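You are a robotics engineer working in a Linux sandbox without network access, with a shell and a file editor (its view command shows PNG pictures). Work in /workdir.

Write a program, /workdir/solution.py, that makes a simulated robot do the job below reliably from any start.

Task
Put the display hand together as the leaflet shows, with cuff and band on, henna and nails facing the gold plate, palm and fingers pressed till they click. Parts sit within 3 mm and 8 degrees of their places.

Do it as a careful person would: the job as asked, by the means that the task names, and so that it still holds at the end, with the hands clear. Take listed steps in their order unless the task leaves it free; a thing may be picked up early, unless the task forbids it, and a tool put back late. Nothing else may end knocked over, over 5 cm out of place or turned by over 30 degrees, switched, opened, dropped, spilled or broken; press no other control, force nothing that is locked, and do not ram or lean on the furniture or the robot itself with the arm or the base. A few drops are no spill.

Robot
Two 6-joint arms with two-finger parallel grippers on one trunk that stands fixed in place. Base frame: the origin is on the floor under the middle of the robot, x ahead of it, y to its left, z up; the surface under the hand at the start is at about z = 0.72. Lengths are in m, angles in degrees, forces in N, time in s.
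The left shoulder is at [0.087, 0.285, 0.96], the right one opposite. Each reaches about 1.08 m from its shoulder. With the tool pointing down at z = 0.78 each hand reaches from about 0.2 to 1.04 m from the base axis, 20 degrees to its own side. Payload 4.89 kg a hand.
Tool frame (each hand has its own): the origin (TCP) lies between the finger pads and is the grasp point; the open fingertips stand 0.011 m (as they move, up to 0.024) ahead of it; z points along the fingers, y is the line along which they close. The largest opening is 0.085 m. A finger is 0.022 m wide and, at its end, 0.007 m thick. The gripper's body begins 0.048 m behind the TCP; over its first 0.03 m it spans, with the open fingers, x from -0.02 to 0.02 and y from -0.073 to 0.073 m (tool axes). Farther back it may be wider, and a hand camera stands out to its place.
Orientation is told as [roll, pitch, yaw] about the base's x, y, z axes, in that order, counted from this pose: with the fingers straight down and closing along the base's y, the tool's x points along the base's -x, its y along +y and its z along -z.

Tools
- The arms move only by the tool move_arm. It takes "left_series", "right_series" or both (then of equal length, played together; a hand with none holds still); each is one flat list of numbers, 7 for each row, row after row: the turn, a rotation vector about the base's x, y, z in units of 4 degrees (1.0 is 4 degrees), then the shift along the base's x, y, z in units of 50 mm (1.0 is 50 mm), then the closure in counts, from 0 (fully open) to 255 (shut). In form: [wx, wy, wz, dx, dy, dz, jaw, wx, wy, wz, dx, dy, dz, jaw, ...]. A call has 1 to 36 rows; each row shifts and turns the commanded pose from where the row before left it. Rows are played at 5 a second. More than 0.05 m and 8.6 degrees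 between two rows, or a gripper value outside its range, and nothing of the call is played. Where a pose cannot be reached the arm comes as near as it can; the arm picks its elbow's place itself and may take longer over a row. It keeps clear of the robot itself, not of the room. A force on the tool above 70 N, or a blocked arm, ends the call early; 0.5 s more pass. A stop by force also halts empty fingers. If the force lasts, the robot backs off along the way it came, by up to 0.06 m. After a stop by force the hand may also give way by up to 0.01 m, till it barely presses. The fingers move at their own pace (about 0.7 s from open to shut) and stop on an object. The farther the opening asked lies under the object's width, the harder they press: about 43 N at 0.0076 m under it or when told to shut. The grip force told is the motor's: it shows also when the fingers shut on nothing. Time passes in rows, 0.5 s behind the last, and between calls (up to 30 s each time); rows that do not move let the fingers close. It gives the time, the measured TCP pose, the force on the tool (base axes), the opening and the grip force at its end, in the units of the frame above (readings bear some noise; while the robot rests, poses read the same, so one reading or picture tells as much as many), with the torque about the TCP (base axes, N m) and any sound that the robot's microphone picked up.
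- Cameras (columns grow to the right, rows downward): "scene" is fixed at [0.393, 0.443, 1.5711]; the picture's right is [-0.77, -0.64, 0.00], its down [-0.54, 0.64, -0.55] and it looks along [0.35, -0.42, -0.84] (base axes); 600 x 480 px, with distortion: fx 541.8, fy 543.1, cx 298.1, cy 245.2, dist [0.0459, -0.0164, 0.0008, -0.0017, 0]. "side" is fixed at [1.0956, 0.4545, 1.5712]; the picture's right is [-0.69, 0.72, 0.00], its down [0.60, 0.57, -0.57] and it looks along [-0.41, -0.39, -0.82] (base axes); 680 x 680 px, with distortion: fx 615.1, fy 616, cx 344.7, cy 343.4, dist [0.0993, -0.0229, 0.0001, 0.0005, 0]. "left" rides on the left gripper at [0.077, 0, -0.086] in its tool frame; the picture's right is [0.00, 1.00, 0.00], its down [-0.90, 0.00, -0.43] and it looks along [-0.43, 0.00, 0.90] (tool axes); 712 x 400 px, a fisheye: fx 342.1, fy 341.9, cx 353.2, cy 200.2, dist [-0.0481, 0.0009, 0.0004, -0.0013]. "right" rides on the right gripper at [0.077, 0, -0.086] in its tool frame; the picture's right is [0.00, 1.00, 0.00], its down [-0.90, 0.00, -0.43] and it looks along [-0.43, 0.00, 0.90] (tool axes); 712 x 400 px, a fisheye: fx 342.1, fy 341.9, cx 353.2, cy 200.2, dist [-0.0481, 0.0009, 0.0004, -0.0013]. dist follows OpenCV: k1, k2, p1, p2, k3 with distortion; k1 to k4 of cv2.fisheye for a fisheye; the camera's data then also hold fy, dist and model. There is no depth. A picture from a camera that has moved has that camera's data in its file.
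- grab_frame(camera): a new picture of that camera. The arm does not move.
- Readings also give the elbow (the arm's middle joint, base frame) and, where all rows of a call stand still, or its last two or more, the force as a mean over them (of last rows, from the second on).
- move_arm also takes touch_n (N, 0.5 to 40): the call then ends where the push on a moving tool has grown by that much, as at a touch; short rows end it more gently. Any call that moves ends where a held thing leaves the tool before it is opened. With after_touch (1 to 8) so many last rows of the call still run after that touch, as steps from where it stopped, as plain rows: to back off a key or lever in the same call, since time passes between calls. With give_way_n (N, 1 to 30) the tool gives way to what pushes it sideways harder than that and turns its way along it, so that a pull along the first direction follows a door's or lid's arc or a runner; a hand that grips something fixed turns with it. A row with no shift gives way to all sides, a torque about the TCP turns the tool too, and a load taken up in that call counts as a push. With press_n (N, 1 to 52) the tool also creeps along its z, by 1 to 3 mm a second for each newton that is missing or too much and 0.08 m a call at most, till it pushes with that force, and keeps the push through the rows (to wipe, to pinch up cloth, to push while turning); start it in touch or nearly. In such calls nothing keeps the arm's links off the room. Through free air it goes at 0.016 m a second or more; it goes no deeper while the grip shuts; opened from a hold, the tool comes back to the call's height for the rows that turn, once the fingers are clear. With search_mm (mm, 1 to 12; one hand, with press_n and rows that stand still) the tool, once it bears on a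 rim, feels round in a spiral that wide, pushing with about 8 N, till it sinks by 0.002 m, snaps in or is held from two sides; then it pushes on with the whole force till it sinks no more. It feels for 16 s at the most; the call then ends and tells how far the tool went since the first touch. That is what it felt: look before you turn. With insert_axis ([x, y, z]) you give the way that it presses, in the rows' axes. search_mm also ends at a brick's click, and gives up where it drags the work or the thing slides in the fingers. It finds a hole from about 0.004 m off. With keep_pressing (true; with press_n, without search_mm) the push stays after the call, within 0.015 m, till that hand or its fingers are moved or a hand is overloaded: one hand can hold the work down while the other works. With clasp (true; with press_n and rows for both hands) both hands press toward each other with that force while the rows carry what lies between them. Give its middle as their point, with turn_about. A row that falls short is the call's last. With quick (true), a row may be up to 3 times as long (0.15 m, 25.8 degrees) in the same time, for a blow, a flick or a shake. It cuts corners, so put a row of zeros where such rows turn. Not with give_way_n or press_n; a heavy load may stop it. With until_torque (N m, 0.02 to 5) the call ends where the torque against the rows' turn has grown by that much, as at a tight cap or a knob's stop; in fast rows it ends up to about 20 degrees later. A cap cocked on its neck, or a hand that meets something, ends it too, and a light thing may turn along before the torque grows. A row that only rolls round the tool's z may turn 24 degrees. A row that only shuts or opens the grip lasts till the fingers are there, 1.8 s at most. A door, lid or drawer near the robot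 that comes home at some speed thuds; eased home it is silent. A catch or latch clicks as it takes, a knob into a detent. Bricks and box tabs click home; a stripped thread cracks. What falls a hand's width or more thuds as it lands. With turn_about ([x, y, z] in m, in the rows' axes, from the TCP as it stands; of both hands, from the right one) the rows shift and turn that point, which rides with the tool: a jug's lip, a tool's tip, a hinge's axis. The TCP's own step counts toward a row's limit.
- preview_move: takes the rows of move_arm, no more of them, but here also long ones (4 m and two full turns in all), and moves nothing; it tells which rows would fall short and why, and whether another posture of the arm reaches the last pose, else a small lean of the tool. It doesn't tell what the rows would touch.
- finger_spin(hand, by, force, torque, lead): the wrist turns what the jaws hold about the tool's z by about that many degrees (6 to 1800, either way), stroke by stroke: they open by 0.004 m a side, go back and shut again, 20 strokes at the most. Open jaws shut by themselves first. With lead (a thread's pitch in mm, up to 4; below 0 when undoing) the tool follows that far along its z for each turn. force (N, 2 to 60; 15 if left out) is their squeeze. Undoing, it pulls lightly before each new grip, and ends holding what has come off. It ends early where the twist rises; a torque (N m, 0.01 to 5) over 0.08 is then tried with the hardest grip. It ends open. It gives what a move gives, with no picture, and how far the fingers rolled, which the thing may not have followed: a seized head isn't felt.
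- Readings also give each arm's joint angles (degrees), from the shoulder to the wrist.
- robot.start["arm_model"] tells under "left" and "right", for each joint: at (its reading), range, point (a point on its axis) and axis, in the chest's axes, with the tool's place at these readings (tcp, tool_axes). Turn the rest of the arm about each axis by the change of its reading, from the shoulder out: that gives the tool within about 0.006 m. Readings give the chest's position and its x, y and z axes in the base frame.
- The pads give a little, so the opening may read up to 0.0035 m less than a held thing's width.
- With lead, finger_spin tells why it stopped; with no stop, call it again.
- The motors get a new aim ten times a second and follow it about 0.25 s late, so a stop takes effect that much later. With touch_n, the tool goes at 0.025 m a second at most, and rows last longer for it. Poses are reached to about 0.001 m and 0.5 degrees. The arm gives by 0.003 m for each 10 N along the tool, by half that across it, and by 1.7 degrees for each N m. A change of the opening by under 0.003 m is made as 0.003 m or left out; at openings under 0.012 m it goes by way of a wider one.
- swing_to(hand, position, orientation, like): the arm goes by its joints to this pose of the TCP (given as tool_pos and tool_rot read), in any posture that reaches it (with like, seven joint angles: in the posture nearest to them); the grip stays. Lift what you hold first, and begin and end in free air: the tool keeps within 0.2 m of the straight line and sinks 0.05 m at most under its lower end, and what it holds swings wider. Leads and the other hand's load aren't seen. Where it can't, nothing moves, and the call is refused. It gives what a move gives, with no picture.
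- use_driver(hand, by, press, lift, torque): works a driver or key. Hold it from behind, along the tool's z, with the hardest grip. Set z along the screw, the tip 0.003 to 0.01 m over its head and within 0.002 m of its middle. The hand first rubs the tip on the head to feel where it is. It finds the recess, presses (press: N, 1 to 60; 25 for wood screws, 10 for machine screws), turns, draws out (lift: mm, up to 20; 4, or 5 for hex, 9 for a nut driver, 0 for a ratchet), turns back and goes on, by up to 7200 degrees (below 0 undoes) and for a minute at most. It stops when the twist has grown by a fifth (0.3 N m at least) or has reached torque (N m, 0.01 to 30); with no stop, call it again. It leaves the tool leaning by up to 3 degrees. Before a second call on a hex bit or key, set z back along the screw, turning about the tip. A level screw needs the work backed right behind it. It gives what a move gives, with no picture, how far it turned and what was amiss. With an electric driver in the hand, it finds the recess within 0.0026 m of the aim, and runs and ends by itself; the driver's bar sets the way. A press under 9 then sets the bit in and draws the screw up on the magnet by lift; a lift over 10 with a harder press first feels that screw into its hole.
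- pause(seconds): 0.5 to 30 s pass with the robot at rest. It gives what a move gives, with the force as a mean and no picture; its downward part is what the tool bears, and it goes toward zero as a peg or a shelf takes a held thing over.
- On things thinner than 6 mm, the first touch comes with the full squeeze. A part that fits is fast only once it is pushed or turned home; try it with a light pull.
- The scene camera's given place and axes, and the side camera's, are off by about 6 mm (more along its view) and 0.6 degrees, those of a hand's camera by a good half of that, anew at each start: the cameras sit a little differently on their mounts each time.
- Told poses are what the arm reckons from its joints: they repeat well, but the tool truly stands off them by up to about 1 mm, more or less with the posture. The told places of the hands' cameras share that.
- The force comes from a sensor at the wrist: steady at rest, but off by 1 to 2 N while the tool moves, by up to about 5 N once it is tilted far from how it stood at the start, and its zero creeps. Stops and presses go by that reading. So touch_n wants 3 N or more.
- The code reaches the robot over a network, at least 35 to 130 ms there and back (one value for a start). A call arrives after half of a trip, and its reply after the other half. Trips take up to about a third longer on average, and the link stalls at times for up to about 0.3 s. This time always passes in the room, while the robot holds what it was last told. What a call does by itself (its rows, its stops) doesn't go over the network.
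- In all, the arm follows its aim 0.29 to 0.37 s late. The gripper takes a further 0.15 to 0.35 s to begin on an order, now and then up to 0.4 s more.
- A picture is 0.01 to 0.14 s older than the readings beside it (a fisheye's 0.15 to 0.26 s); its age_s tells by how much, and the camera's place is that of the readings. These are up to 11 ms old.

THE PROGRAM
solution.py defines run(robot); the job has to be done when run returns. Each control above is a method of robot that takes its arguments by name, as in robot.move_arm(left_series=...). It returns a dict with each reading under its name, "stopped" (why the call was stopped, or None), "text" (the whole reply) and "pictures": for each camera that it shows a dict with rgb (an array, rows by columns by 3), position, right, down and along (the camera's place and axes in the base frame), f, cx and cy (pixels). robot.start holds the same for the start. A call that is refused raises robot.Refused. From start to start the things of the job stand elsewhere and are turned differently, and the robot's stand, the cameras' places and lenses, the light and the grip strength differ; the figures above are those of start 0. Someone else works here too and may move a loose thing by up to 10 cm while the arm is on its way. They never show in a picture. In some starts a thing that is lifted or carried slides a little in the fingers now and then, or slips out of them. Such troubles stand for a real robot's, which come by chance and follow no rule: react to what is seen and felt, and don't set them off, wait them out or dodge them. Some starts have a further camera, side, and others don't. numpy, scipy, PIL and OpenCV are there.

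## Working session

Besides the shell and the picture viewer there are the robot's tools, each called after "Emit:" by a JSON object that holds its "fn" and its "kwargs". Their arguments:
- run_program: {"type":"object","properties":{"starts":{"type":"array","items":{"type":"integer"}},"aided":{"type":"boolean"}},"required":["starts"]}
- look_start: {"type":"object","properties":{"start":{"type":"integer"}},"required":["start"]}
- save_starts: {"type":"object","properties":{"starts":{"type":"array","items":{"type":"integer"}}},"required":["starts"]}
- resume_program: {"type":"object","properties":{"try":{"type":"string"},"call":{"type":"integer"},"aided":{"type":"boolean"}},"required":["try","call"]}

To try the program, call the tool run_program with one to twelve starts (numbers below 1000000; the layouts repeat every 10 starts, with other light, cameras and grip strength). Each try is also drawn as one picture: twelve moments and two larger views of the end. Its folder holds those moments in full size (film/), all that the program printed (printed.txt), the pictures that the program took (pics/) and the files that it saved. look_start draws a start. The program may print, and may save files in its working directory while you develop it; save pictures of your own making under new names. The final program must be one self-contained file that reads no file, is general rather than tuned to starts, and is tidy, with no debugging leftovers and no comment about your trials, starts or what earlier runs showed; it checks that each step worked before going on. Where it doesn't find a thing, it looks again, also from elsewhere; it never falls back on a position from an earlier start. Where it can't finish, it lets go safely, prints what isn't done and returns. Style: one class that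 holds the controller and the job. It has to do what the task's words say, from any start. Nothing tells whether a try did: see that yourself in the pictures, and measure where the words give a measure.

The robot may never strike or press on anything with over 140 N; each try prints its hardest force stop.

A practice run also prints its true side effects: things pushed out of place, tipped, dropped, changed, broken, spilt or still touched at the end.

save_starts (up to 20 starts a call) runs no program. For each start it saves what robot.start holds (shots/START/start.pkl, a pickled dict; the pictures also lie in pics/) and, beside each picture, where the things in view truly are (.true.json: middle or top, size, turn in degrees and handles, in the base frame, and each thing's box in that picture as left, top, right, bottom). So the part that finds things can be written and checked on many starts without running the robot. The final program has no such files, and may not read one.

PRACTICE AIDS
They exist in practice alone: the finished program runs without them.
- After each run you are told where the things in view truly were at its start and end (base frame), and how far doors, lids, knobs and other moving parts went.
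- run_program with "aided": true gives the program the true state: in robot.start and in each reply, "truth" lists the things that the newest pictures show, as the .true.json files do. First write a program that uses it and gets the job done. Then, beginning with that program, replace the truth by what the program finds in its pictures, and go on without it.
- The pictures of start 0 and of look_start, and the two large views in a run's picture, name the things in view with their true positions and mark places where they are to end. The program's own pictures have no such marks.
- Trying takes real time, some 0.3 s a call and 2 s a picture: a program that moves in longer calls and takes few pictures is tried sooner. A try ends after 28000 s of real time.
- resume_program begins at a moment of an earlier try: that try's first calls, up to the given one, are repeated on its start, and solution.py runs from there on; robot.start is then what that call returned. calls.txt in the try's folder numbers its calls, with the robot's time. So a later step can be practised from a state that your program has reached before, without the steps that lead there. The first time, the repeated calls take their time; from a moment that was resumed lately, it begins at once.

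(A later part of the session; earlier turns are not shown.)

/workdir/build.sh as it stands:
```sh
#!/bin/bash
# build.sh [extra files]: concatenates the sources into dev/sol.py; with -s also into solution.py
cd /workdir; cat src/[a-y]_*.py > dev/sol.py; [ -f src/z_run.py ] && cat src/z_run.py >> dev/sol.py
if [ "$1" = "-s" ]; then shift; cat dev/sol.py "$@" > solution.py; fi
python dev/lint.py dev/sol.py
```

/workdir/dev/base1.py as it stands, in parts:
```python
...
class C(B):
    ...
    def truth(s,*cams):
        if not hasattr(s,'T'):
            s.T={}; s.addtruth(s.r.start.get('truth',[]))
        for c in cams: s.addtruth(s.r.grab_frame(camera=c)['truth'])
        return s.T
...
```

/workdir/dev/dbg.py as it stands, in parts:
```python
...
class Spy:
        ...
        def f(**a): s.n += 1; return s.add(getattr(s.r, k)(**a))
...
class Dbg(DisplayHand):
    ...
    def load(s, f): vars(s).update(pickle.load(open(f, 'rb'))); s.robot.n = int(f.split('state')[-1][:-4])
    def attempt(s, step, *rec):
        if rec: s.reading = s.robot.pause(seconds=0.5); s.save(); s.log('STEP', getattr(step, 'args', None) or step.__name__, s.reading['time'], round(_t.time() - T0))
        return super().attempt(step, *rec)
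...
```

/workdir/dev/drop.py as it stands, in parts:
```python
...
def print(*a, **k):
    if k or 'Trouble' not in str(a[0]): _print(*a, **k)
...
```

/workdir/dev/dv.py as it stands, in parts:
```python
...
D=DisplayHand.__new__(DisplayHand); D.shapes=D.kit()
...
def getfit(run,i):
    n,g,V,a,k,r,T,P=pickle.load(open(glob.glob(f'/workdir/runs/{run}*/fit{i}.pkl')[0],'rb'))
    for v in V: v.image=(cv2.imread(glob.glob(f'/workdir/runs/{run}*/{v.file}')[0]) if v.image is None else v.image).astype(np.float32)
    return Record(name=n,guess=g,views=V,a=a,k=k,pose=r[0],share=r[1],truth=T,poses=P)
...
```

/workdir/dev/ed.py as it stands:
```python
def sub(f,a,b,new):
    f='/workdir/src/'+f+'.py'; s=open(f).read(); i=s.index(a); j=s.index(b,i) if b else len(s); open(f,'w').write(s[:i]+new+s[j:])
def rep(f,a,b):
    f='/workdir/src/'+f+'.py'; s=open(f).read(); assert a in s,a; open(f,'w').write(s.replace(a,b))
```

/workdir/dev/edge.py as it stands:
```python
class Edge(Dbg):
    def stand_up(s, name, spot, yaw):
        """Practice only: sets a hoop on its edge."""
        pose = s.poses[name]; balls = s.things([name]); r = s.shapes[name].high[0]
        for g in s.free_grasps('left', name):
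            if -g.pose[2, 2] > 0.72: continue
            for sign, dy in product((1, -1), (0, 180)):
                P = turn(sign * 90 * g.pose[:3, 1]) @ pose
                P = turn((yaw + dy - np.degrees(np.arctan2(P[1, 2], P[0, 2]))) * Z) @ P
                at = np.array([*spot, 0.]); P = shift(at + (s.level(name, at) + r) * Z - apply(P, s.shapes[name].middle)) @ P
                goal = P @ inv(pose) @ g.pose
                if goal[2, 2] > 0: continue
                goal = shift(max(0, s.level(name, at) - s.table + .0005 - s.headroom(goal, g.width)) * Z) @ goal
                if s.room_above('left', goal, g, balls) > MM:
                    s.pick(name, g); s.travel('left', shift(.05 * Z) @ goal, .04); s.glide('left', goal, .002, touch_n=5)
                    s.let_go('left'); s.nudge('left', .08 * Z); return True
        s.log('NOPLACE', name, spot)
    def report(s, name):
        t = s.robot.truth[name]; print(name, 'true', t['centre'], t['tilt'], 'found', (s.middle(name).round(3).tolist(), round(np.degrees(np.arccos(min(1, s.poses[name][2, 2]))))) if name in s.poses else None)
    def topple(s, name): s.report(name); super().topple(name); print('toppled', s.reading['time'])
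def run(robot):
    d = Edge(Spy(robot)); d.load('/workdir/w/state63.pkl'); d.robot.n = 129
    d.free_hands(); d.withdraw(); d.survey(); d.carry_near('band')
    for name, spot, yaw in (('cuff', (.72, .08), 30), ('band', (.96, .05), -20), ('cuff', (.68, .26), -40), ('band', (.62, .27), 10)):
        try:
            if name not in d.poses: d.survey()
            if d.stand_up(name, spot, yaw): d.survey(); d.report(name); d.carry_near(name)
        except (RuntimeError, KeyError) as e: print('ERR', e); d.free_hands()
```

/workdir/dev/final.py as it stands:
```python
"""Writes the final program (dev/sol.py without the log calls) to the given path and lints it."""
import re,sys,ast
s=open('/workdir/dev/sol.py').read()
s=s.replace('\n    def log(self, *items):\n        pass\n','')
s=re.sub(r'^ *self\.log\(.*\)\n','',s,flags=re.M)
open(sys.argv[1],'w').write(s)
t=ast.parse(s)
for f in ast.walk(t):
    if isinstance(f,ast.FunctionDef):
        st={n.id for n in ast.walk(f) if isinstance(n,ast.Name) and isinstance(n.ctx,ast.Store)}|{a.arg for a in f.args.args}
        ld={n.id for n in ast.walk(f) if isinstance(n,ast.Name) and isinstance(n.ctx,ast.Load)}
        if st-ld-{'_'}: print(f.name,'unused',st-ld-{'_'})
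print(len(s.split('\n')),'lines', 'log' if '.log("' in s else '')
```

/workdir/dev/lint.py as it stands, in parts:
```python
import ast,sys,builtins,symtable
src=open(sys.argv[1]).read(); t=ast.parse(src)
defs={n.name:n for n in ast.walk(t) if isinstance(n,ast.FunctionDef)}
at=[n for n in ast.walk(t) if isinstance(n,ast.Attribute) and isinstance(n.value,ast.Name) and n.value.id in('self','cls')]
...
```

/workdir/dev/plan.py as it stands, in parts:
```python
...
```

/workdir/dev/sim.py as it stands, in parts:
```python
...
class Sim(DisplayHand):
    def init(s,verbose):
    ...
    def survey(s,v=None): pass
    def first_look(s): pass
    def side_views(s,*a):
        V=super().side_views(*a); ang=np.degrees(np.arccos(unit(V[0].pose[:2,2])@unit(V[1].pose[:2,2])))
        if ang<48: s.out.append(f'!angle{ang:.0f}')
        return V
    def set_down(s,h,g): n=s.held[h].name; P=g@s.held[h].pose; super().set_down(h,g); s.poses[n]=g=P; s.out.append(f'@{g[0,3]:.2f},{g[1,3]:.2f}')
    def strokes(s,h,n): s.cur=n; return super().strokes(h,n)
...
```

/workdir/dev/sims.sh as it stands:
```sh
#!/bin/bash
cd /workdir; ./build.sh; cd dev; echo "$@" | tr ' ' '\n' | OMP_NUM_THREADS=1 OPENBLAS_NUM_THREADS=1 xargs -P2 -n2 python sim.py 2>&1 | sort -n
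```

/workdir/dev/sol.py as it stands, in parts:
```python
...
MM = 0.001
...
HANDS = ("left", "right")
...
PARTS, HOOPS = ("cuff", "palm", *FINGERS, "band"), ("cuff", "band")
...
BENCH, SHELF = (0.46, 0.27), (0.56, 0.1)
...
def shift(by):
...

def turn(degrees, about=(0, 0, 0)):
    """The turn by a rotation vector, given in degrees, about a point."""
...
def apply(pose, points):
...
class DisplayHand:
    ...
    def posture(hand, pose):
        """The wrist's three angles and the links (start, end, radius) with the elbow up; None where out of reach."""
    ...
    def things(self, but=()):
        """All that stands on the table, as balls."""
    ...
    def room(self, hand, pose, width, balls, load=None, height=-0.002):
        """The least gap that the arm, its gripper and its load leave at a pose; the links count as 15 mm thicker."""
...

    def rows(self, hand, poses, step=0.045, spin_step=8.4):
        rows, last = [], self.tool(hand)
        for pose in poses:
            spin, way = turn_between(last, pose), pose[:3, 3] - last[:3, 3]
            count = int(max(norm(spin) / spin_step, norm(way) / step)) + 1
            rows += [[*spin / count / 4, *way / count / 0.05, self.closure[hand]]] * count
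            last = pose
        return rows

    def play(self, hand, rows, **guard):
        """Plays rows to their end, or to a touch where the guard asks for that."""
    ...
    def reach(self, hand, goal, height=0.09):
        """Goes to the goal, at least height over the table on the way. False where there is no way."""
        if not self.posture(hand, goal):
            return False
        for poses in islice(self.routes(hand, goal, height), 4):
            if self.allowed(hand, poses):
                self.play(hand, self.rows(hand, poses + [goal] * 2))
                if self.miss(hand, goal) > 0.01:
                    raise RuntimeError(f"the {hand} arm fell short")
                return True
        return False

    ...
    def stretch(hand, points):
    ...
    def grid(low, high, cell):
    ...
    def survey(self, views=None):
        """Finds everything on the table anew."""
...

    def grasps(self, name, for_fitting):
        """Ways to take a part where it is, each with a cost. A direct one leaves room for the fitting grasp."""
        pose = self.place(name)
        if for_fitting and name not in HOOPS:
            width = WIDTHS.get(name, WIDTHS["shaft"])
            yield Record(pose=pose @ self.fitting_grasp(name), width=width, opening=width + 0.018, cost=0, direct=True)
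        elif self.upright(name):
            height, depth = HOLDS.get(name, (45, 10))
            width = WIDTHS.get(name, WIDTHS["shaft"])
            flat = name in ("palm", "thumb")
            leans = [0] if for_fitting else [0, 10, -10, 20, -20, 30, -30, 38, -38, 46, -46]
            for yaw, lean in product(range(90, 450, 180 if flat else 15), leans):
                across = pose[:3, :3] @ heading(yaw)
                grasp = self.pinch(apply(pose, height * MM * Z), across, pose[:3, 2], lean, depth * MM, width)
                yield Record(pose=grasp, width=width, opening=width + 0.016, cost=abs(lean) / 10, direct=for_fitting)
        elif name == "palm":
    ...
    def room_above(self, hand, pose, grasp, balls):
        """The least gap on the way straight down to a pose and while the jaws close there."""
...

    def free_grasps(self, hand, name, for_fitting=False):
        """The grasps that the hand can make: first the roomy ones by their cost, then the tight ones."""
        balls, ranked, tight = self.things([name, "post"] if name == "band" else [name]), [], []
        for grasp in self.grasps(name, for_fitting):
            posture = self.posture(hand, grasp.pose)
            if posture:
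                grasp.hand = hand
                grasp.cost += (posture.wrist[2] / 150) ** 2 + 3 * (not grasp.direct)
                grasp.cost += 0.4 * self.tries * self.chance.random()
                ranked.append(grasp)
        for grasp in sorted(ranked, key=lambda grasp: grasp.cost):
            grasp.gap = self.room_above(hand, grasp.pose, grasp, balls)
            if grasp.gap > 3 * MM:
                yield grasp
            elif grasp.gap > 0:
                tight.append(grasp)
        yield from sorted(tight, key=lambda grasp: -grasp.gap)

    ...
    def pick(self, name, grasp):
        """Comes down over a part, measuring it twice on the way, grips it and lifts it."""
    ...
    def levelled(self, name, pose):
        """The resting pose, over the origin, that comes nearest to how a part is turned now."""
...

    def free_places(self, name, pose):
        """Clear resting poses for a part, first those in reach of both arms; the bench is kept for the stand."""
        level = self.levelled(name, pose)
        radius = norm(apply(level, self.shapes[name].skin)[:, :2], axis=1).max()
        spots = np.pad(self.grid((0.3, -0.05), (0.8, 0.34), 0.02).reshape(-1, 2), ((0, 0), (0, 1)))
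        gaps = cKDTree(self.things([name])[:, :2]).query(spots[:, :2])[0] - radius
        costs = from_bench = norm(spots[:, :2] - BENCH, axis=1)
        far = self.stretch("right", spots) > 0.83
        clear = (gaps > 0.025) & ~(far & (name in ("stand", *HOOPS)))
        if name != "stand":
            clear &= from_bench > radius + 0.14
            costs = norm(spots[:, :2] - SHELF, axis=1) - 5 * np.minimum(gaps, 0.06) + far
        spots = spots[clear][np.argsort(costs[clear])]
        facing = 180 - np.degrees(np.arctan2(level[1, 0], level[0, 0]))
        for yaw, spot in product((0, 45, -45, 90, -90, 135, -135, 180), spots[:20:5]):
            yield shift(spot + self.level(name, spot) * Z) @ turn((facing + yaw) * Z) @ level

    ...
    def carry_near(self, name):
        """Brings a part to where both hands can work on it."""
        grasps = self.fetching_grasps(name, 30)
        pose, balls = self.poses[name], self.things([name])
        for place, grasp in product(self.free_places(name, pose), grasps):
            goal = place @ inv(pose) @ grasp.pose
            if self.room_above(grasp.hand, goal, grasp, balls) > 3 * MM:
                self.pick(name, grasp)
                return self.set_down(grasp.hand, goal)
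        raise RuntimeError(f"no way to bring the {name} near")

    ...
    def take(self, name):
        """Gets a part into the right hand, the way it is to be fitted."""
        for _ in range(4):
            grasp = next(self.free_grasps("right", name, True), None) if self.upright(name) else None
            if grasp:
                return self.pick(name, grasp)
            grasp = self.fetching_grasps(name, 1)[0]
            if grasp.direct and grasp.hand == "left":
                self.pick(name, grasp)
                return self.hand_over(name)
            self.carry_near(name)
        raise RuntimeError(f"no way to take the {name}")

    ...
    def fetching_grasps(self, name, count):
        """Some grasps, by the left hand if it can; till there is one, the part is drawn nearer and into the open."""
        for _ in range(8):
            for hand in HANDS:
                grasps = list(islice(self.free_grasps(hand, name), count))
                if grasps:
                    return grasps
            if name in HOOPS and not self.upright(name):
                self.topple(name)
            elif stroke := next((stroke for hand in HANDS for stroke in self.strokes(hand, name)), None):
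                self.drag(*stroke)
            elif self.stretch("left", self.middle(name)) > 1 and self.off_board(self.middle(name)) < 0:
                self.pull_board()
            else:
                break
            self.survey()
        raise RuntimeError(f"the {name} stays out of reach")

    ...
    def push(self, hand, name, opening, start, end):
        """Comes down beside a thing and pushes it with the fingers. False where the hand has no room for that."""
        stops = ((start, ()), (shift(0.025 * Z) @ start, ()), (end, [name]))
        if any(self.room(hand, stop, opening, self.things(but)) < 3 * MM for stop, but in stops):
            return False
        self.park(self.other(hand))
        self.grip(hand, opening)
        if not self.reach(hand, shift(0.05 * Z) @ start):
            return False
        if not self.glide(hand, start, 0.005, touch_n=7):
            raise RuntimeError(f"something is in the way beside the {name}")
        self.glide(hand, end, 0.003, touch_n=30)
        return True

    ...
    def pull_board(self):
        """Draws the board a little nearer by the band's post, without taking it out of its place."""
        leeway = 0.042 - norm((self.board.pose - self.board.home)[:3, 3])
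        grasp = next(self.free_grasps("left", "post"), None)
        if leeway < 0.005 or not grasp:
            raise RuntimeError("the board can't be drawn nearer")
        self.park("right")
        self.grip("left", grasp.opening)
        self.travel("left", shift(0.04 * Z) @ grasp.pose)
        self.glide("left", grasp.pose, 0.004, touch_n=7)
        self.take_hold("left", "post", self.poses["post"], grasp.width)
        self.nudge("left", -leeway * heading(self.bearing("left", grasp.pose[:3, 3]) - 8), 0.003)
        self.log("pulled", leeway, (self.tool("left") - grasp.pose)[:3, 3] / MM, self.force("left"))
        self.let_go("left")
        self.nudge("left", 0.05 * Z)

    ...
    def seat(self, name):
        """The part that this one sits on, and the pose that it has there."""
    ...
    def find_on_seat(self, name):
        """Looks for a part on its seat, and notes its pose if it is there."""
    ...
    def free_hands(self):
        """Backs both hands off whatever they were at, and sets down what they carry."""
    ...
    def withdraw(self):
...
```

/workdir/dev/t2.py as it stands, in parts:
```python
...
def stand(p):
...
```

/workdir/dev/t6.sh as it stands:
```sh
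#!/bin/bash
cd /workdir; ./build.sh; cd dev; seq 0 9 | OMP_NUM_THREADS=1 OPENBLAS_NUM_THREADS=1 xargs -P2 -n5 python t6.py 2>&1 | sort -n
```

Emit:
{"fn": "resume_program", "kwargs": {"try": "025_start55", "call": 129, "aided": true}}

```text
start 55: the program crashed; ended at 470 s after 102 calls; force stops 0; side effects: none; picture: runs/027_start55/film.png
truly, at the start (base frame, m): wrist stand middle [0.707, 0.143, 0.766], turned -97.0 degrees; jewelled cuff middle [0.908, 0.064, 0.735], turned 7.0 degrees; wedding band middle [1.04, 0.09, 0.741], turned 180.0 degrees; wooden palm middle [1.073, -0.097, 0.739], turned -163.0 degrees; wooden thumb middle [0.457, -0.067, 0.735], turned -45.0 degrees; wooden index finger middle [0.559, 0.174, 0.732], turned 81.0 degrees; wooden middle finger middle [0.61, 0.09, 0.768], turned 100.0 degrees; wooden ring finger middle [0.634, -0.084, 0.735], turned 101.0 degrees; wooden little finger middle [0.643, -0.047, 0.735], turned 93.0 degrees; display hand leaflet middle [0.755, -0.242, 0.853], turned 180.0 degrees; teal pile middle [0.321, -0.088, 0.77], turned 0.0 degrees; folded baby t-shirt middle [0.323, -0.081, 0.75], turned 1.0 degrees
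truly, at the end (base frame, m): wrist stand middle [0.46, 0.269, 0.759], turned 180.0 degrees; jewelled cuff middle [0.908, 0.064, 0.735], turned 7.0 degrees; wedding band middle [0.638, 0.047, 0.731], turned 17.0 degrees; wooden palm middle [1.072, -0.096, 0.739], turned -163.0 degrees; wooden thumb middle [0.457, -0.066, 0.735], turned -45.0 degrees; wooden index finger middle [0.341, 0.109, 0.728], turned -179.0 degrees; wooden middle finger middle [0.61, 0.091, 0.768], turned 85.0 degrees; wooden ring finger middle [0.634, -0.083, 0.735], turned 101.0 degrees; wooden little finger middle [0.642, -0.047, 0.735], turned 93.0 degrees; blue felt board middle [0.79, 0.02, 0.731], turned 180.0 degrees; display hand leaflet middle [0.755, -0.242, 0.853], turned 180.0 degrees; teal pile middle [0.321, -0.088, 0.77], turned 0.0 degrees; folded baby t-shirt middle [0.323, -0.081, 0.75], turned 1.0 degrees; folded baby t-shirt middle [0.321, -0.085, 0.73], turned -1.0 degrees
band true [0.628, 0.05, 0.737] 90 found ([0.629, 0.05, 0.738], 88)
toppled 371.2
Traceback (most recent call last):
  File "solution.py", line 1824, in run
    d.free_hands(); d.withdraw(); d.survey(); d.carry_near('band')
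                                              ~~~~~~~~~~~~^^^^^^^^
  File "solution.py", line 1273, in carry_near
    return self.set_down(grasp.hand, goal)
           ~~~~~~~~~~~~~^^^^^^^^^^^^^^^^^^
  File "solution.py", line 1259, in set_down
    self.travel(hand, shift(0.05 * Z) @ goal, 0.04)
    ~~~~~~~~~~~^^^^^^^^^^^^^^^^^^^^^^^^^^^^^^^^^^^^
  File "solution.py", line 593, in travel
    if not self.reach(hand, goal, height):
           ~~~~~~~~~~^^^^^^^^^^^^^^^^^^^^
  File "solution.py", line 586, in reach
    self.play(hand, self.rows(hand, poses + [goal] * 2))
    ~~~~~~~~~^^^^^^^^^^^^^^^^^^^^^^^^^^^^^^^^^^^^^^^^^^^
  File "solution.py", line 553, in play
    self.call("move_arm", **{hand + "_series": np.ravel(rows[first:first + 36]).tolist()}, **guard)
    ~~~~~~~~~^^^^^^^^^^^^^^^^^^^^^^^^^^^^^^^^^^^^^^^^^^^^^^^^^^^^^^^^^^^^^^^^^^^^^^^^^^^^^^^^^^^^^^
  File "solution.py", line 539, in call
    raise RuntimeError(f"the {load.name} slipped out of the {hand} hand")
RuntimeError: the band slipped out of the left hand
```

```bash
cd /workdir; grep -v "found \(palm\|little\|ring\|index\|thumb\)" runs/027_start55/log.txt | cut -c1-140; sed -n '165,185p;220,232p' runs/027_start55/calls.txt | tr '\n' ';'; cd dev; python - <<'EOF'
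from dv import *
for i in range(3,10):
    try: f=getfit('027_start55',i)
    except IndexError: continue
    print(i,f.name,[(n,f.truth[n]['centre'],f.truth[n]['yaw']) for n in ('band','middle','board')])
EOF
```

```text
166 f3 stand stand err[ 249.  -124.4    7.3] yaw -94.3/180 tilt 0.1/0 0.02309
166 f3 found stand err[0.5 0.3 0.9] yaw -0.2/180 tilt 0.2/0 0.8652 1.127
166 f3 found cuff err[ 0.6 -0.5 -0.4] yaw 0.0/7 tilt 1.2/0 0.7879 1.147
166 f3 found middle err[ 0.  -0.4 -0.6] yaw 99.5/100 tilt 0.3/0 0.7284 1.095
166 f3 found band err[ 0.6 -0.1  0.8] yaw 80.3/78 tilt 88.4/90 0.641 0.768
171 f4 confirm band err[0.3 0.5 0.7] yaw 78.4/78 tilt 88.5/90 0.6864
211 f5 stand stand err[ 0.7  0.3 -0.2] yaw 179.8/180 tilt 0.0/0 0.8602
211 f5 found cuff err[0.  0.1 0.8] yaw 0.0/7 tilt 0.9/0 0.7807 1.139
211 f5 found middle err[ 0.2 -0.6 -0.6] yaw 84.0/85 tilt 0.3/0 0.73 1.089
211 f5 found band err[ 0.3 -0.4  0.2] yaw -0.0/10 tilt 1.2/0 0.7967 1.182
216 f6 confirm band err[-0.1 -0.3 -0.1] yaw -0.0/10 tilt 0.0/0 0.6783
220 f8 confirm band err[ 0.2 -0.5 -0.5] yaw -0.0/10 tilt 0.5/0 0.7817
226 f8 hold band 0.0205 [-0.1  0.2  0.1]
165 316.5 s preview_move;166 319.6 s move_arm;167 320.6 s pause;168 320.7 s grab_frame;169 344.3 s preview_move;170 352.2 s move_arm;171 355.3 s move_arm;172 356.4 s pause;173 356.4 s grab_frame;174 358.8 s move_arm;175 358.9 s preview_move;176 364.2 s move_arm;177 367.0 s move_arm;178 369.9 s move_arm;179 371.2 s move_arm;180 373.7 s move_arm;181 373.8 s preview_move;182 379.5 s move_arm;183 380.6 s pause;184 380.6 s grab_frame;185 380.7 s preview_move;220 454.6 s move_arm;221 455.7 s pause;222 455.7 s grab_frame;223 457.1 s move_arm;224 458.4 s move_arm;225 459.7 s move_arm;226 461.0 s move_arm;227 463.5 s move_arm;228 465.6 s move_arm;229 467.8 s move_arm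;230 467.9 s preview_move;231 469.7 s move_arm;3 stand [('band', [0.628, 0.05, 0.737], 78.0), ('middle', [0.61, 0.09, 0.768], 100.0), ('board', [0.79, 0.02, 0.731], 180.0)]
4 band [('band', [0.628, 0.05, 0.737], 78.0), ('middle', [0.61, 0.09, 0.768], 100.0), ('board', [0.79, 0.02, 0.731], 180.0)]
5 stand [('band', [0.642, 0.048, 0.731], 10.0), ('middle', [0.61, 0.091, 0.768], 85.0), ('board', [0.79, 0.02, 0.731], 180.0)]
6 band [('band', [0.642, 0.048, 0.731], 10.0), ('middle', [0.61, 0.091, 0.768], 85.0), ('board', [0.79, 0.02, 0.731], 180.0)]
7 band [('band', [0.642, 0.048, 0.731], 10.0), ('middle', [0.61, 0.091, 0.768], 85.0), ('board', [0.79, 0.02, 0.731], 180.0)]
8 band [('band', [0.642, 0.048, 0.731], 10.0), ('middle', [0.61, 0.091, 0.768], 85.0), ('board', [0.79, 0.02, 0.731], 180.0)]
```

```bash
cd /workdir/dev; python - <<'EOF'
from ed import *
rep('i_handle','''        stops = ((start, ()), (shift(0.025 * Z) @ start, ()), (end, [name]))
        if any(self.room(hand, stop, opening, self.things(but)) < 3 * MM for stop, but in stops):
            return False
''','''        for share, rise in product(np.linspace(0, 1, 9), (0, 0.025)):
            stop = shift(share * (end - start)[:3, 3] + rise * Z) @ start
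            if self.room(hand, stop, opening, self.things([name] if share else [])) < 3 * MM:
                return False
''')
rep('f_move','''        """Goes to the goal, at least height over the table on the way. False where there is no way."""''','''        """Goes to the goal, at least height over the table and slowly with a load. False where there is no way."""''')
rep('f_move','self.play(hand, self.rows(hand, poses + [goal] * 2))','self.play(hand, self.rows(hand, poses + [goal] * 2, 0.016 if self.held[hand] else 0.045))')
rep('f_move','def rows(self, hand, poses, step=0.045, spin_step=8.4):','def rows(self, hand, poses, step, spin_step=8.4):')
s=open('edge.py').read()
s=s[:s.index('def run(robot)')]+'''def run(robot):
    d = Edge(Spy(robot)); d.load('/workdir/w/state63.pkl'); d.robot.n = 129; rec = (d.free_hands, d.withdraw, d.survey)
    d.free_hands(); d.withdraw(); d.survey(); d.attempt(partial(d.carry_near, 'band'), *rec)
    for name, spot, yaw in (('cuff', (.72, .08), 30), ('band', (.96, .05), -20), ('cuff', (.68, .26), -40), ('band', (.62, .27), 10)):
        d.attempt(partial(d.stand_up, name, spot, yaw), *rec); d.survey(); d.report(name); d.attempt(partial(d.carry_near, name), *rec)
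TRIES = 3
'''
open('edge.py','w').write(s)
EOF
cd ..; grep -n "self.rows(" src/*.py; ./build.sh -s dev/dbg.py dev/edge.py
```

```text
src/f_move.py:32:        rows = self.rows(hand, poses[::-(len(poses) // 36 + 1)][::-1], step=4, spin_step=360)
src/f_move.py:36:        return self.play(hand, self.rows(hand, [goal], step), **guard)
src/f_move.py:48:            self.play(hand, self.rows(hand, [goal] * 3, 0.01, 5))
src/f_move.py:56:                self.play(hand, self.rows(hand, poses + [goal] * 2, 0.016 if self.held[hand] else 0.045))
```

Emit:
{"fn": "resume_program", "kwargs": {"try": "025_start55", "call": 129, "aided": true}}

```text
start 55: the program ran to its end; ended at 1438 s after 562 calls; force stops 0; side effects: none; picture: runs/028_start55/film.png
truly, at the start (base frame, m): wrist stand middle [0.707, 0.143, 0.766], turned -97.0 degrees; jewelled cuff middle [0.908, 0.064, 0.735], turned 7.0 degrees; wedding band middle [1.04, 0.09, 0.741], turned 180.0 degrees; wooden palm middle [1.073, -0.097, 0.739], turned -163.0 degrees; wooden thumb middle [0.457, -0.067, 0.735], turned -45.0 degrees; wooden index finger middle [0.559, 0.174, 0.732], turned 81.0 degrees; wooden middle finger middle [0.61, 0.09, 0.768], turned 100.0 degrees; wooden ring finger middle [0.634, -0.084, 0.735], turned 101.0 degrees; wooden little finger middle [0.643, -0.047, 0.735], turned 93.0 degrees; display hand leaflet middle [0.755, -0.242, 0.853], turned 180.0 degrees; teal pile middle [0.321, -0.088, 0.77], turned 0.0 degrees; folded baby t-shirt middle [0.323, -0.081, 0.75], turned 1.0 degrees
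truly, at the end (base frame, m): wrist stand middle [0.46, 0.269, 0.759], turned 180.0 degrees; jewelled cuff middle [0.72, 0.07, 0.735], turned 84.0 degrees; wedding band middle [0.582, 0.031, 0.731], turned -5.0 degrees; wooden palm middle [1.073, -0.097, 0.739], turned -163.0 degrees; wooden thumb middle [0.457, -0.067, 0.735], turned -45.0 degrees; wooden index finger middle [0.341, 0.109, 0.728], turned -179.0 degrees; wooden middle finger middle [0.61, 0.09, 0.768], turned 100.0 degrees; wooden ring finger middle [0.634, -0.084, 0.735], turned 101.0 degrees; wooden little finger middle [0.643, -0.047, 0.735], turned 93.0 degrees; blue felt board middle [0.79, 0.02, 0.731], turned 180.0 degrees; teal pile middle [0.321, -0.088, 0.77], turned 0.0 degrees; folded baby t-shirt middle [0.323, -0.081, 0.75], turned 1.0 degrees; folded baby t-shirt middle [0.321, -0.085, 0.73], turned -1.0 degrees; display hand leaflet middle [0.755, -0.242, 0.853], turned 180.0 degrees
cuff true [0.716, 0.086, 0.757] 90 found ([0.716, 0.086, 0.757], 90)
cuff true [0.716, 0.086, 0.757] 90 found ([0.716, 0.086, 0.757], 90)
toppled 538.8
band true [0.946, 0.057, 0.731] 0 found ([0.946, 0.057, 0.731], 0)
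cuff true [0.676, 0.257, 0.75] 90 found None
Trouble: the cuff is not to be seen.
cuff true [0.676, 0.257, 0.75] 90 found ([0.676, 0.257, 0.75], 90)
toppled 1050.9
Trouble: the cuff slipped out of the left hand.
band true [0.636, 0.275, 0.724] 180 found ([0.637, 0.275, 0.724], 0)
```

```bash
cd /workdir; dev/t6.sh; time dev/sims.sh 0 1 2 3 4 5 6 7 8 9 | cut -c1-330
```

```text
0 10 22.1s 1.9 yaw 0.0 8
1 10 20.4s 1.7 yaw 0.0 7
2 10 18.6s 1.6 yaw 0.0 7
3 10 19.7s 1.6 yaw 0.0 6
4 10 22.2s 1.3 yaw 0.0 7
5 10 20.7s 1.8 yaw 0.0 7
6 10 21.1s 2.0 yaw 0.0 7
7 10 17.7s 2.5 yaw 0.0 7
8 10 19.2s 2.6 yaw 0.0 7
9 10 22.3s 2.2 yaw 0.0 7
0 8 14s 3207 l:index(26,2) @0.34,0.07 l:stand(0,48) @0.46,0.29 l:band(38,10) @0.58,0.03 l:cuff(10,25) @0.70,0.09 r:cuff(0,33) l:palm(10,22) l:thumb(0,8) l:index(2,50) r:middle(0,43) l:ring(4,4) @0.71,0.05 l:ring(2,40) l:little(2,40) r:band(0,34)
1 8 11s 2894 l:stand(0,43) @0.46,0.27 l:band(38,21) @0.58,0.03 l:cuff(20,11) @0.72,0.07 r:cuff(0,45) l:palm(2,22) l:thumb(2,20) l:index(2,15) r:middle(0,43) l:ring(13,5) l:little(2,15) r:band(0,38)
2 8 12s 2968 l:stand(0,44) @0.46,0.27 l:band(38,37) @0.70,0.09 l:cuff(21,16) @0.34,0.11 r:cuff(0,50) l:palm(0,15) l:thumb(1,8) l:index(11,3) r:middle(0,43) l:ring(3,22) l:little(2,14) r:band(0,44)
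3 8 17s 3114 l:stand(0,43) @0.46,0.27 l:band(38,40) @0.70,0.09 l:cuff(0,9) @0.34,0.11 r:cuff(0,50) ldrag-palm[-104.   60.]lean35 l:palm(1,15) l:thumb(1,32) l:index(1,13) r:middle(0,43) l:ring(2,5) l:little(0,4) @0.60,0.01 l:little(2,36) r:band(0,44)
4 8 18s 3052 l:stand(0,50) @0.46,0.27 l:band(46,32) @0.56,0.05 l:cuff(10,28) @0.72,0.07 r:cuff(0,36) ldrag-palm[-104.   60.]lean35 l:palm(0,35) l:thumb(1,12) l:index(10,5) r:middle(0,43) l:ring(3,50) l:little(1,5) r:band(0,19)
5 8 20s 3222 l:index(8,5) @0.34,0.15 l:stand(0,43) @0.46,0.27 l:band(38,43) @0.58,0.03 l:cuff(10,50) @0.72,0.07 r:cuff(0,48) PULL ldrag-palm[-120.    0.]lean50 ldrag-palm[-92.  77.]lean35 l:palm(1,50) l:thumb(13,6) l:index(2,50) r:middle(0,43) l:ring(3,11) l:little(2,15) r:band(0,39)
6 8 25s 3512 l:index(2,13) @0.34,0.07 l:stand(0,50) @0.46,0.27 l:ring(3,49) @0.72,0.03 l:band(46,16) @0.58,0.05 l:cuff(11,28) @0.78,-0.03 r:cuff(0,10) ldrag-palm[-35.   0.]lean50 ldrag-palm[-120.    0.]lean43 !nopost-left ldrag-palm[-104.   60.]lean35 l:palm(1,37) l:thumb(10,4) l:index(2,50) r:middle(0,43) l:ring(2,38) l:little(
7 8 16s 3117 l:stand(10,50) @0.46,0.27 l:band(38,43) @0.70,0.07 l:cuff(9,15) @0.34,0.09 r:cuff(0,39) ldrag-palm[-41. 113.]lean35 l:palm(2,50) l:thumb(0,27) l:index(1,9) @0.35,0.14 l:index(2,41) r:middle(0,43) l:ring(2,26) l:little(2,25) r:band(0,50)
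8 8 12s 3168 l:index(1,4) @0.37,0.09 l:stand(0,46) @0.46,0.27 l:band(38,27) @0.70,0.09 l:cuff(0,7) @0.76,0.01 r:cuff(0,40) l:palm(11,50) l:thumb(1,9) l:index(2,43) !nopost-right !nopost-right !nopost-right r:middle(0,43) l:ring(3,24) l:little(2,6) r:band(0,44)
9 8 17s 3181 l:stand(0,50) @0.46,0.27 l:band(38,43) @0.58,0.03 l:cuff(10,26) @0.34,0.09 r:cuff(0,39) ldrag-palm[-118.  -21.]lean50 ldrag-palm[-77.  92.]lean35 l:palm(0,38) l:thumb(2,34) l:index(1,7) r:middle(0,43) l:ring(13,5) l:little(2,50) r:band(0,39)
real	1m35.153s
user	2m42.419s
sys	0m1.609s
```

```bash
cd /workdir/dev; cat > h4.py <<'EOF'
from sim import *
import traceback
class S2(Sim):
    def sync(s):
        for h in HANDS:
            if not s.posture(h,s.T[h]): print(h,[f.name for f in traceback.extract_stack()[-7:-1]],s.T[h][:3,3].round(3),s.T[h][:3,2],s.reading[h+'_joint angles'])
        super().sync()
for k in map(int,sys.argv[1:]):
    d,S,T=pickle.load(open(f'/tmp/sv{k%10}.pkl','rb')); d.__class__=S2; d.shapes=D.shapes; d.init(False); d.chance=np.random.default_rng(k); d.run()
EOF
python h4.py 8; cd ..; time dev/sims.sh $(seq 10 49) > /tmp/sims.txt; awk '{printf "%s:%s ", $1,$2}' /tmp/sims.txt; grep '!!' /tmp/sims.txt | cut -c1-420
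```

```text
right ['mount', 'mount', 'take', 'hand_over', 'glide', 'play'] [0.52 0.03 0.93] [ 0.57 -0.   -0.82] [0, np.float64(-27.42092656750558), 0, 0, 0, np.float64(112.65586005266609), np.float64(-166.78601614775897)]
right ['mount', 'mount', 'take', 'hand_over', 'glide', 'play'] [0.52 0.03 0.93] [ 0.57 -0.   -0.82] [0, np.float64(-27.42092656750558), 0, 0, 0, np.float64(112.65586005266609), np.float64(-166.78601614775897)]
right ['lower_on', 'align', 'park', 'travel', 'reach', 'play'] [0.52 0.03 0.93] [ 0.57 -0.   -0.82] [0, np.float64(-27.42092656750558), 0, 0, 0, np.float64(112.65586005266609), np.float64(-166.78601614775897)]
10:8 11:8 12:8 13:8 14:8 15:8 16:8 17:8 18:8 19:8 20:8 21:8 22:8 23:8 24:8 25:8 26:8 27:8 28:8 29:8 30:8 31:8 32:8 33:8 34:8 35:8 36:8 37:8 38:8 39:8 40:8 41:8 42:8 43:8 44:8 45:8 46:8 47:8 48:8 49:8 16 8 20s 3113 l:index(2,13) @0.34,0.07 l:stand(0,50) @0.46,0.27 l:ring(2,29) @0.72,0.03 l:band(46,40) @0.58,0.05 !!no way to bring the cuff near ldrag-palm[-35.   0.]lean50 ldrag-palm[-120.    0.]lean43 !nopost-left ldrag-palm[-84.  71.]lean35 l:palm(1,11) l:thumb(10,4) l:index(2,50) r:middle(0,43) l:ring(2,38) l:little(2,47) r:band(0,32)
30 8 13s 3174 l:index(26,2) @0.34,0.07 l:stand(0,48) @0.46,0.29 l:band(38,6) @0.50,0.05 l:cuff(10,25) @0.70,-0.05 l:cuff(0,12) @0.70,-0.05 l:cuff(0,12) @0.70,-0.05 l:cuff(0,12) @0.70,-0.05 !!no way to take the cuff l:palm(10,22) l:thumb(1,8) l:index(2,50) r:middle(0,38) l:ring(2,12) @0.35,0.07 l:ring(2,50) l:little(2,46) r:band(0,10)
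46 8 20s 3430 l:index(2,13) @0.34,0.07 l:stand(0,50) @0.46,0.27 l:ring(3,49) @0.72,0.03 l:band(46,16) @0.58,0.05 l:cuff(11,28) @0.72,-0.05 l:cuff(0,30) @0.72,-0.05 l:cuff(0,30) @0.72,-0.05 l:cuff(0,30) @0.72,-0.05 !!no way to take the cuff ldrag-palm[-35.   0.]lean50 ldrag-palm[-120.    0.]lean43 !nopost-left ldrag-palm[-104.   60.]lean35 l:palm(1,37) l:thumb(10,4) l:index(2,50) r:middle(0,43) l:ring(2,38) l:little(2
real	4m45.151s
user	9m11.971s
sys	0m5.338s
```

```bash
cd /workdir/dev; python - <<'EOF'
from ed import *
rep('i_handle','''    def grasps(self, name, for_fitting):
        """Ways to take a part where it is, each with a cost. A direct one leaves room for the fitting grasp."""
        pose = self.place(name)
''','''    def grasps(self, name, pose, for_fitting):
        """Ways to take a part at a pose, each with a cost. A direct one leaves room for the fitting grasp."""
''')
rep('i_handle','''        elif self.upright(name):
            height, depth''','''        elif pose[2, 2] > 0.9:
            height, depth''')
rep('i_handle','def free_grasps(self, hand, name, for_fitting=False):','def free_grasps(self, hand, name, pose, for_fitting=False):')
rep('i_handle','self.grasps(name, for_fitting)','self.grasps(name, pose, for_fitting)')
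rep('i_handle','self.free_grasps("right", name, True)','self.free_grasps("right", name, self.place(name), True)')
rep('i_handle','self.free_grasps(hand, name)','self.free_grasps(hand, name, self.place(name))')
rep('i_handle','self.free_grasps("left", "post")','self.free_grasps("left", "post", self.place("post"))')
sub('i_handle','    def free_places(','    def set_down(','''    def handy(self, name, pose):
        """Whether a part can go on to its fitting from this pose: by the right hand if upright, else by the left."""
        upright = pose[2, 2] > 0.9
        return any(grasp.direct for grasp in self.free_grasps("right" if upright else "left", name, pose, upright))

    def free_places(self, name, pose):
        """Clear and handy resting poses for a part, the best first; the bench is kept for the stand."""
        level = self.levelled(name, pose)
        radius = norm(apply(level, self.shapes[name].skin)[:, :2], axis=1).max()
        spots = np.pad(self.grid((0.3, -0.05), (0.8, 0.34), 0.02).reshape(-1, 2), ((0, 0), (0, 1)))
        gaps = cKDTree(self.things([name])[:, :2]).query(spots[:, :2])[0] - radius
        costs = from_bench = norm(spots[:, :2] - BENCH, axis=1)
        if name != "stand":
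            costs = norm(spots[:, :2] - SHELF, axis=1) - 5 * np.minimum(gaps, 0.06) + 3 * (from_bench < radius + 0.14)
        costs = costs + (gaps < 0.025) + (self.stretch("right", spots) > 0.83) * (4 if name in HOOPS else 1)
        spots = spots[gaps > 0.008][np.argsort(costs[gaps > 0.008])]
        facing = 180 - np.degrees(np.arctan2(level[1, 0], level[0, 0]))
        for first, yaw in product(range(0, 120, 20), (0, 45, -45, 90, -90, 135, -135, 180)):
            for spot in spots[first:first + 20:5]:
                place = shift(spot + self.level(name, spot) * Z) @ turn((facing + yaw) * Z) @ level
                if name == "stand" or self.handy(name, place):
                    yield place

''')
s=open('sim.py').read()
s=s.replace("    def first_look(s): pass\n","    def first_look(s): pass\n    def find_on_seat(s,n): return norm((s.poses[n]-s.seat(n)[1])[:3,3])<.01 and super().find_on_seat(n)\n")
open('sim.py','w').write(s)
s=open('edge.py').read(); open('edge.py','w').write(s.replace("s.free_grasps('left', name)","s.free_grasps('left', name, pose)"))
EOF
cd ..; time dev/sims.sh 16 30 46 0 6 8| cut -c1-420
```

```text
0 8 45s 3189 l:index(26,2) @0.34,0.05 l:stand(0,48) @0.46,0.29 l:band(38,10) @0.58,0.03 l:cuff(10,25) @0.70,0.09 r:cuff(0,33) l:palm(10,22) l:thumb(0,8) l:index(2,50) r:middle(0,43) l:ring(4,4) @0.71,0.05 l:ring(2,40) l:little(2,40) r:band(0,34)
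6 8 63s 3465 l:index(2,13) @0.34,0.07 l:stand(0,50) @0.46,0.27 l:ring(3,49) @0.72,0.03 l:band(46,16) @0.58,0.05 l:cuff(11,28) @0.78,-0.03 r:cuff(0,10) ldrag-palm[-35.   0.]lean50 ldrag-palm[-120.    0.]lean43 !nopost-left ldrag-palm[-104.   60.]lean35 l:palm(1,37) l:thumb(10,4) l:index(2,50) r:middle(0,43) l:ring(2,38) l:little(1,8) @0.73,0.04 l:little(2,41) r:band(0,32)
8 8 32s 3129 l:index(1,4) @0.37,0.07 l:stand(0,46) @0.46,0.27 l:band(38,27) @0.70,0.09 l:cuff(0,7) @0.76,0.01 r:cuff(0,40) l:palm(11,50) l:thumb(1,9) l:index(2,24) r:middle(0,43) l:ring(3,24) l:little(2,6) r:band(0,44)
16 8 58s 3388 l:index(2,13) @0.34,0.07 l:stand(0,50) @0.46,0.27 l:ring(2,29) @0.72,0.03 l:band(46,40) @0.58,0.05 l:cuff(0,45) @0.66,0.11 r:cuff(0,14) ldrag-palm[-35.   0.]lean50 ldrag-palm[-120.    0.]lean43 !nopost-left ldrag-palm[-84.  71.]lean35 l:palm(1,11) l:thumb(10,4) l:index(2,50) r:middle(0,43) l:ring(2,38) l:little(2,47) r:band(0,32)
30 8 54s 3166 l:index(26,2) @0.34,0.05 l:stand(0,48) @0.46,0.29 l:band(38,6) @0.50,0.05 l:cuff(10,25) @0.30,0.21 r:cuff(0,48) l:palm(10,22) l:thumb(1,8) l:index(2,50) r:middle(0,38) l:ring(2,12) @0.35,0.07 l:ring(2,50) l:little(2,46) r:band(0,10)
46 8 51s 3357 l:index(2,13) @0.34,0.07 l:stand(0,50) @0.46,0.27 l:ring(3,49) @0.72,0.03 l:band(46,16) @0.58,0.05 l:cuff(11,28) @0.76,-0.03 r:cuff(0,10) ldrag-palm[-35.   0.]lean50 ldrag-palm[-120.    0.]lean43 !nopost-left ldrag-palm[-104.   60.]lean35 l:palm(1,37) l:thumb(10,4) l:index(2,50) r:middle(0,43) l:ring(2,38) l:little(2,4) r:band(0,32)
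real	3m13.164s
user	5m2.120s
sys	0m1.850s
```

```bash
cd /workdir/dev; python - <<'EOF'
from ed import *
sub('i_handle','        for place, grasp in product(self.free_places(name, pose), grasps):','        raise RuntimeError(f"no way to bring','''        for place in self.free_places(name, pose):
            for grasp in grasps:
                goal = place @ inv(pose) @ grasp.pose
                if self.room_above(grasp.hand, goal, grasp, balls) > 3 * MM:
                    self.pick(name, grasp)
                    return self.set_down(grasp.hand, goal)
''')
EOF
cd ..; time dev/sims.sh $(seq 50 109) > /tmp/sims.txt; awk '{printf "%s:%s:%s ", $1,$2,$3}' /tmp/sims.txt; grep '!!' /tmp/sims.txt | cut -c1-420
```

```text
50:8:11s 51:8:9s 52:8:10s 53:8:14s 54:8:15s 55:8:17s 56:8:19s 57:8:14s 58:8:10s 59:8:15s 60:8:11s 61:8:11s 62:8:9s 63:8:11s 64:8:18s 65:8:17s 66:8:22s 67:8:13s 68:8:10s 69:8:16s 70:8:11s 71:8:9s 72:8:11s 73:8:15s 74:8:14s 75:1:8s 76:8:16s 77:8:14s 78:8:10s 79:8:16s 80:8:12s 81:8:11s 82:8:9s 83:8:16s 84:8:15s 85:8:16s 86:8:19s 87:8:13s 88:8:15s 89:8:15s 90:8:12s 91:8:10s 92:8:9s 93:8:13s 94:8:15s 95:8:16s 96:8:19s 97:8:16s 98:8:11s 99:8:15s 100:8:12s 101:8:14s 102:8:9s 103:8:15s 104:8:14s 105:8:16s 106:8:16s 107:8:15s 108:8:13s 109:8:16s 75 1 8s 924 l:index(2,12) @0.34,0.15 l:stand(0,43) @0.46,0.27 l:band(46,40) @0.56,0.05 l:cuff(10,50) @0.72,0.07 r:cuff(0,48) !!the palm stays out of reach !!the palm stays out of reach
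real	7m10.801s
user	13m41.218s
sys	0m6.917s
```

```bash
cd /workdir/dev; python sim.py 75 2>&1 | tail -1 >/dev/null; cd ..; cp w/c.png w/d.png; time dev/sims.sh $(seq 1000 1019) > /tmp/sims2.txt; awk '{printf "%s:%s ", $1,$2}' /tmp/sims2.txt; grep '!!' /tmp/sims2.txt | grep -o "^[0-9]* \|SHOVE.*" | cut -c1-220
```

```text
1000:8 1001:8 1002:8 1003:8 1004:8 1005:6 1006:8 1007:8 1008:8 1009:8 1010:8 1011:8 1012:5 1013:8 1014:8 1015:8 1016:8 1017:6 1018:8 1019:8 1005 
SHOVE-thumb[-99. -16.]-9 l:thumb(13,6) l:index(2,37) r:middle(0,43) !angle34 l:ring(3,11) !angle26 !angle41 !angle41 l:little(2,15) !!no place for the left camera @0.64,0.09 r:little(0,48) !!no place for the left camera 
1012 
SHOVE-index[-90.  43.]-10 l:index(1,4) r:middle(0,43) !angle41 l:ring(3,22) !!no place for the left camera @0.58,0.03 r:ring(0,50) !!no place for the left camera @0.56,0.11
1017 
SHOVE-middle[-96.  28.]19 r:middle(0,43) !angle26 !angle26 !angle26 l:ring(2,26) !angle26 !angle26 !angle26 !!no clear way for the left arm !!no clear way for the left arm !!no clear way for the left arm !!no clear way f
real	3m50.730s
user	7m8.554s
sys	0m3.000s
```

View /workdir/w/d.png

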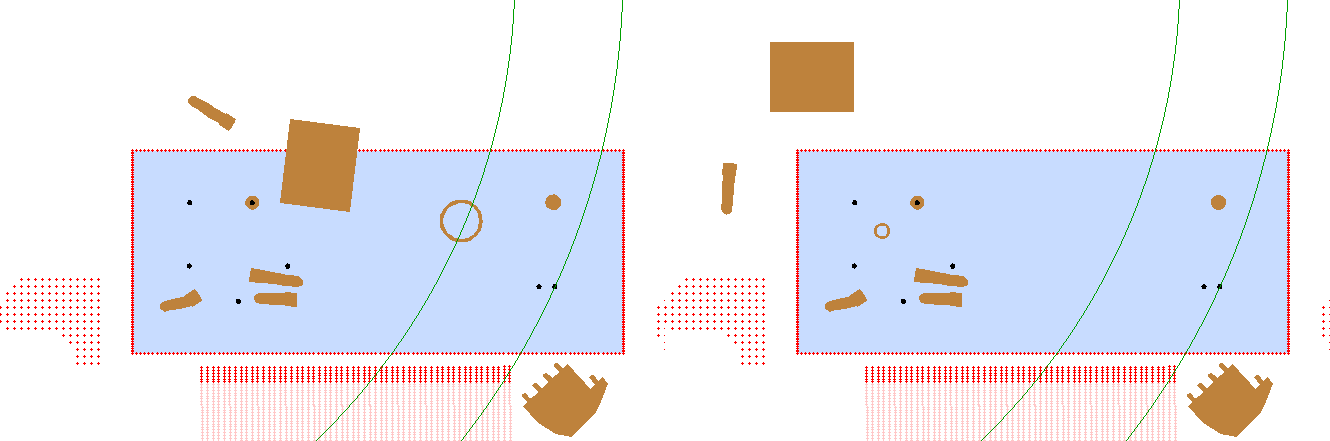

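```bash
cd /workdir; ./build.sh -s dev/dbg.py dev/drop.py; python dev/final.py /tmp/final.py; python dev/lint.py /tmp/final.py x; rm -rf runs/022_start*/view*.png 2>/dev/null; du -sh runs
```

```text
1740 lines 
unused {'__init__'}
long []
4.3G	runs
```

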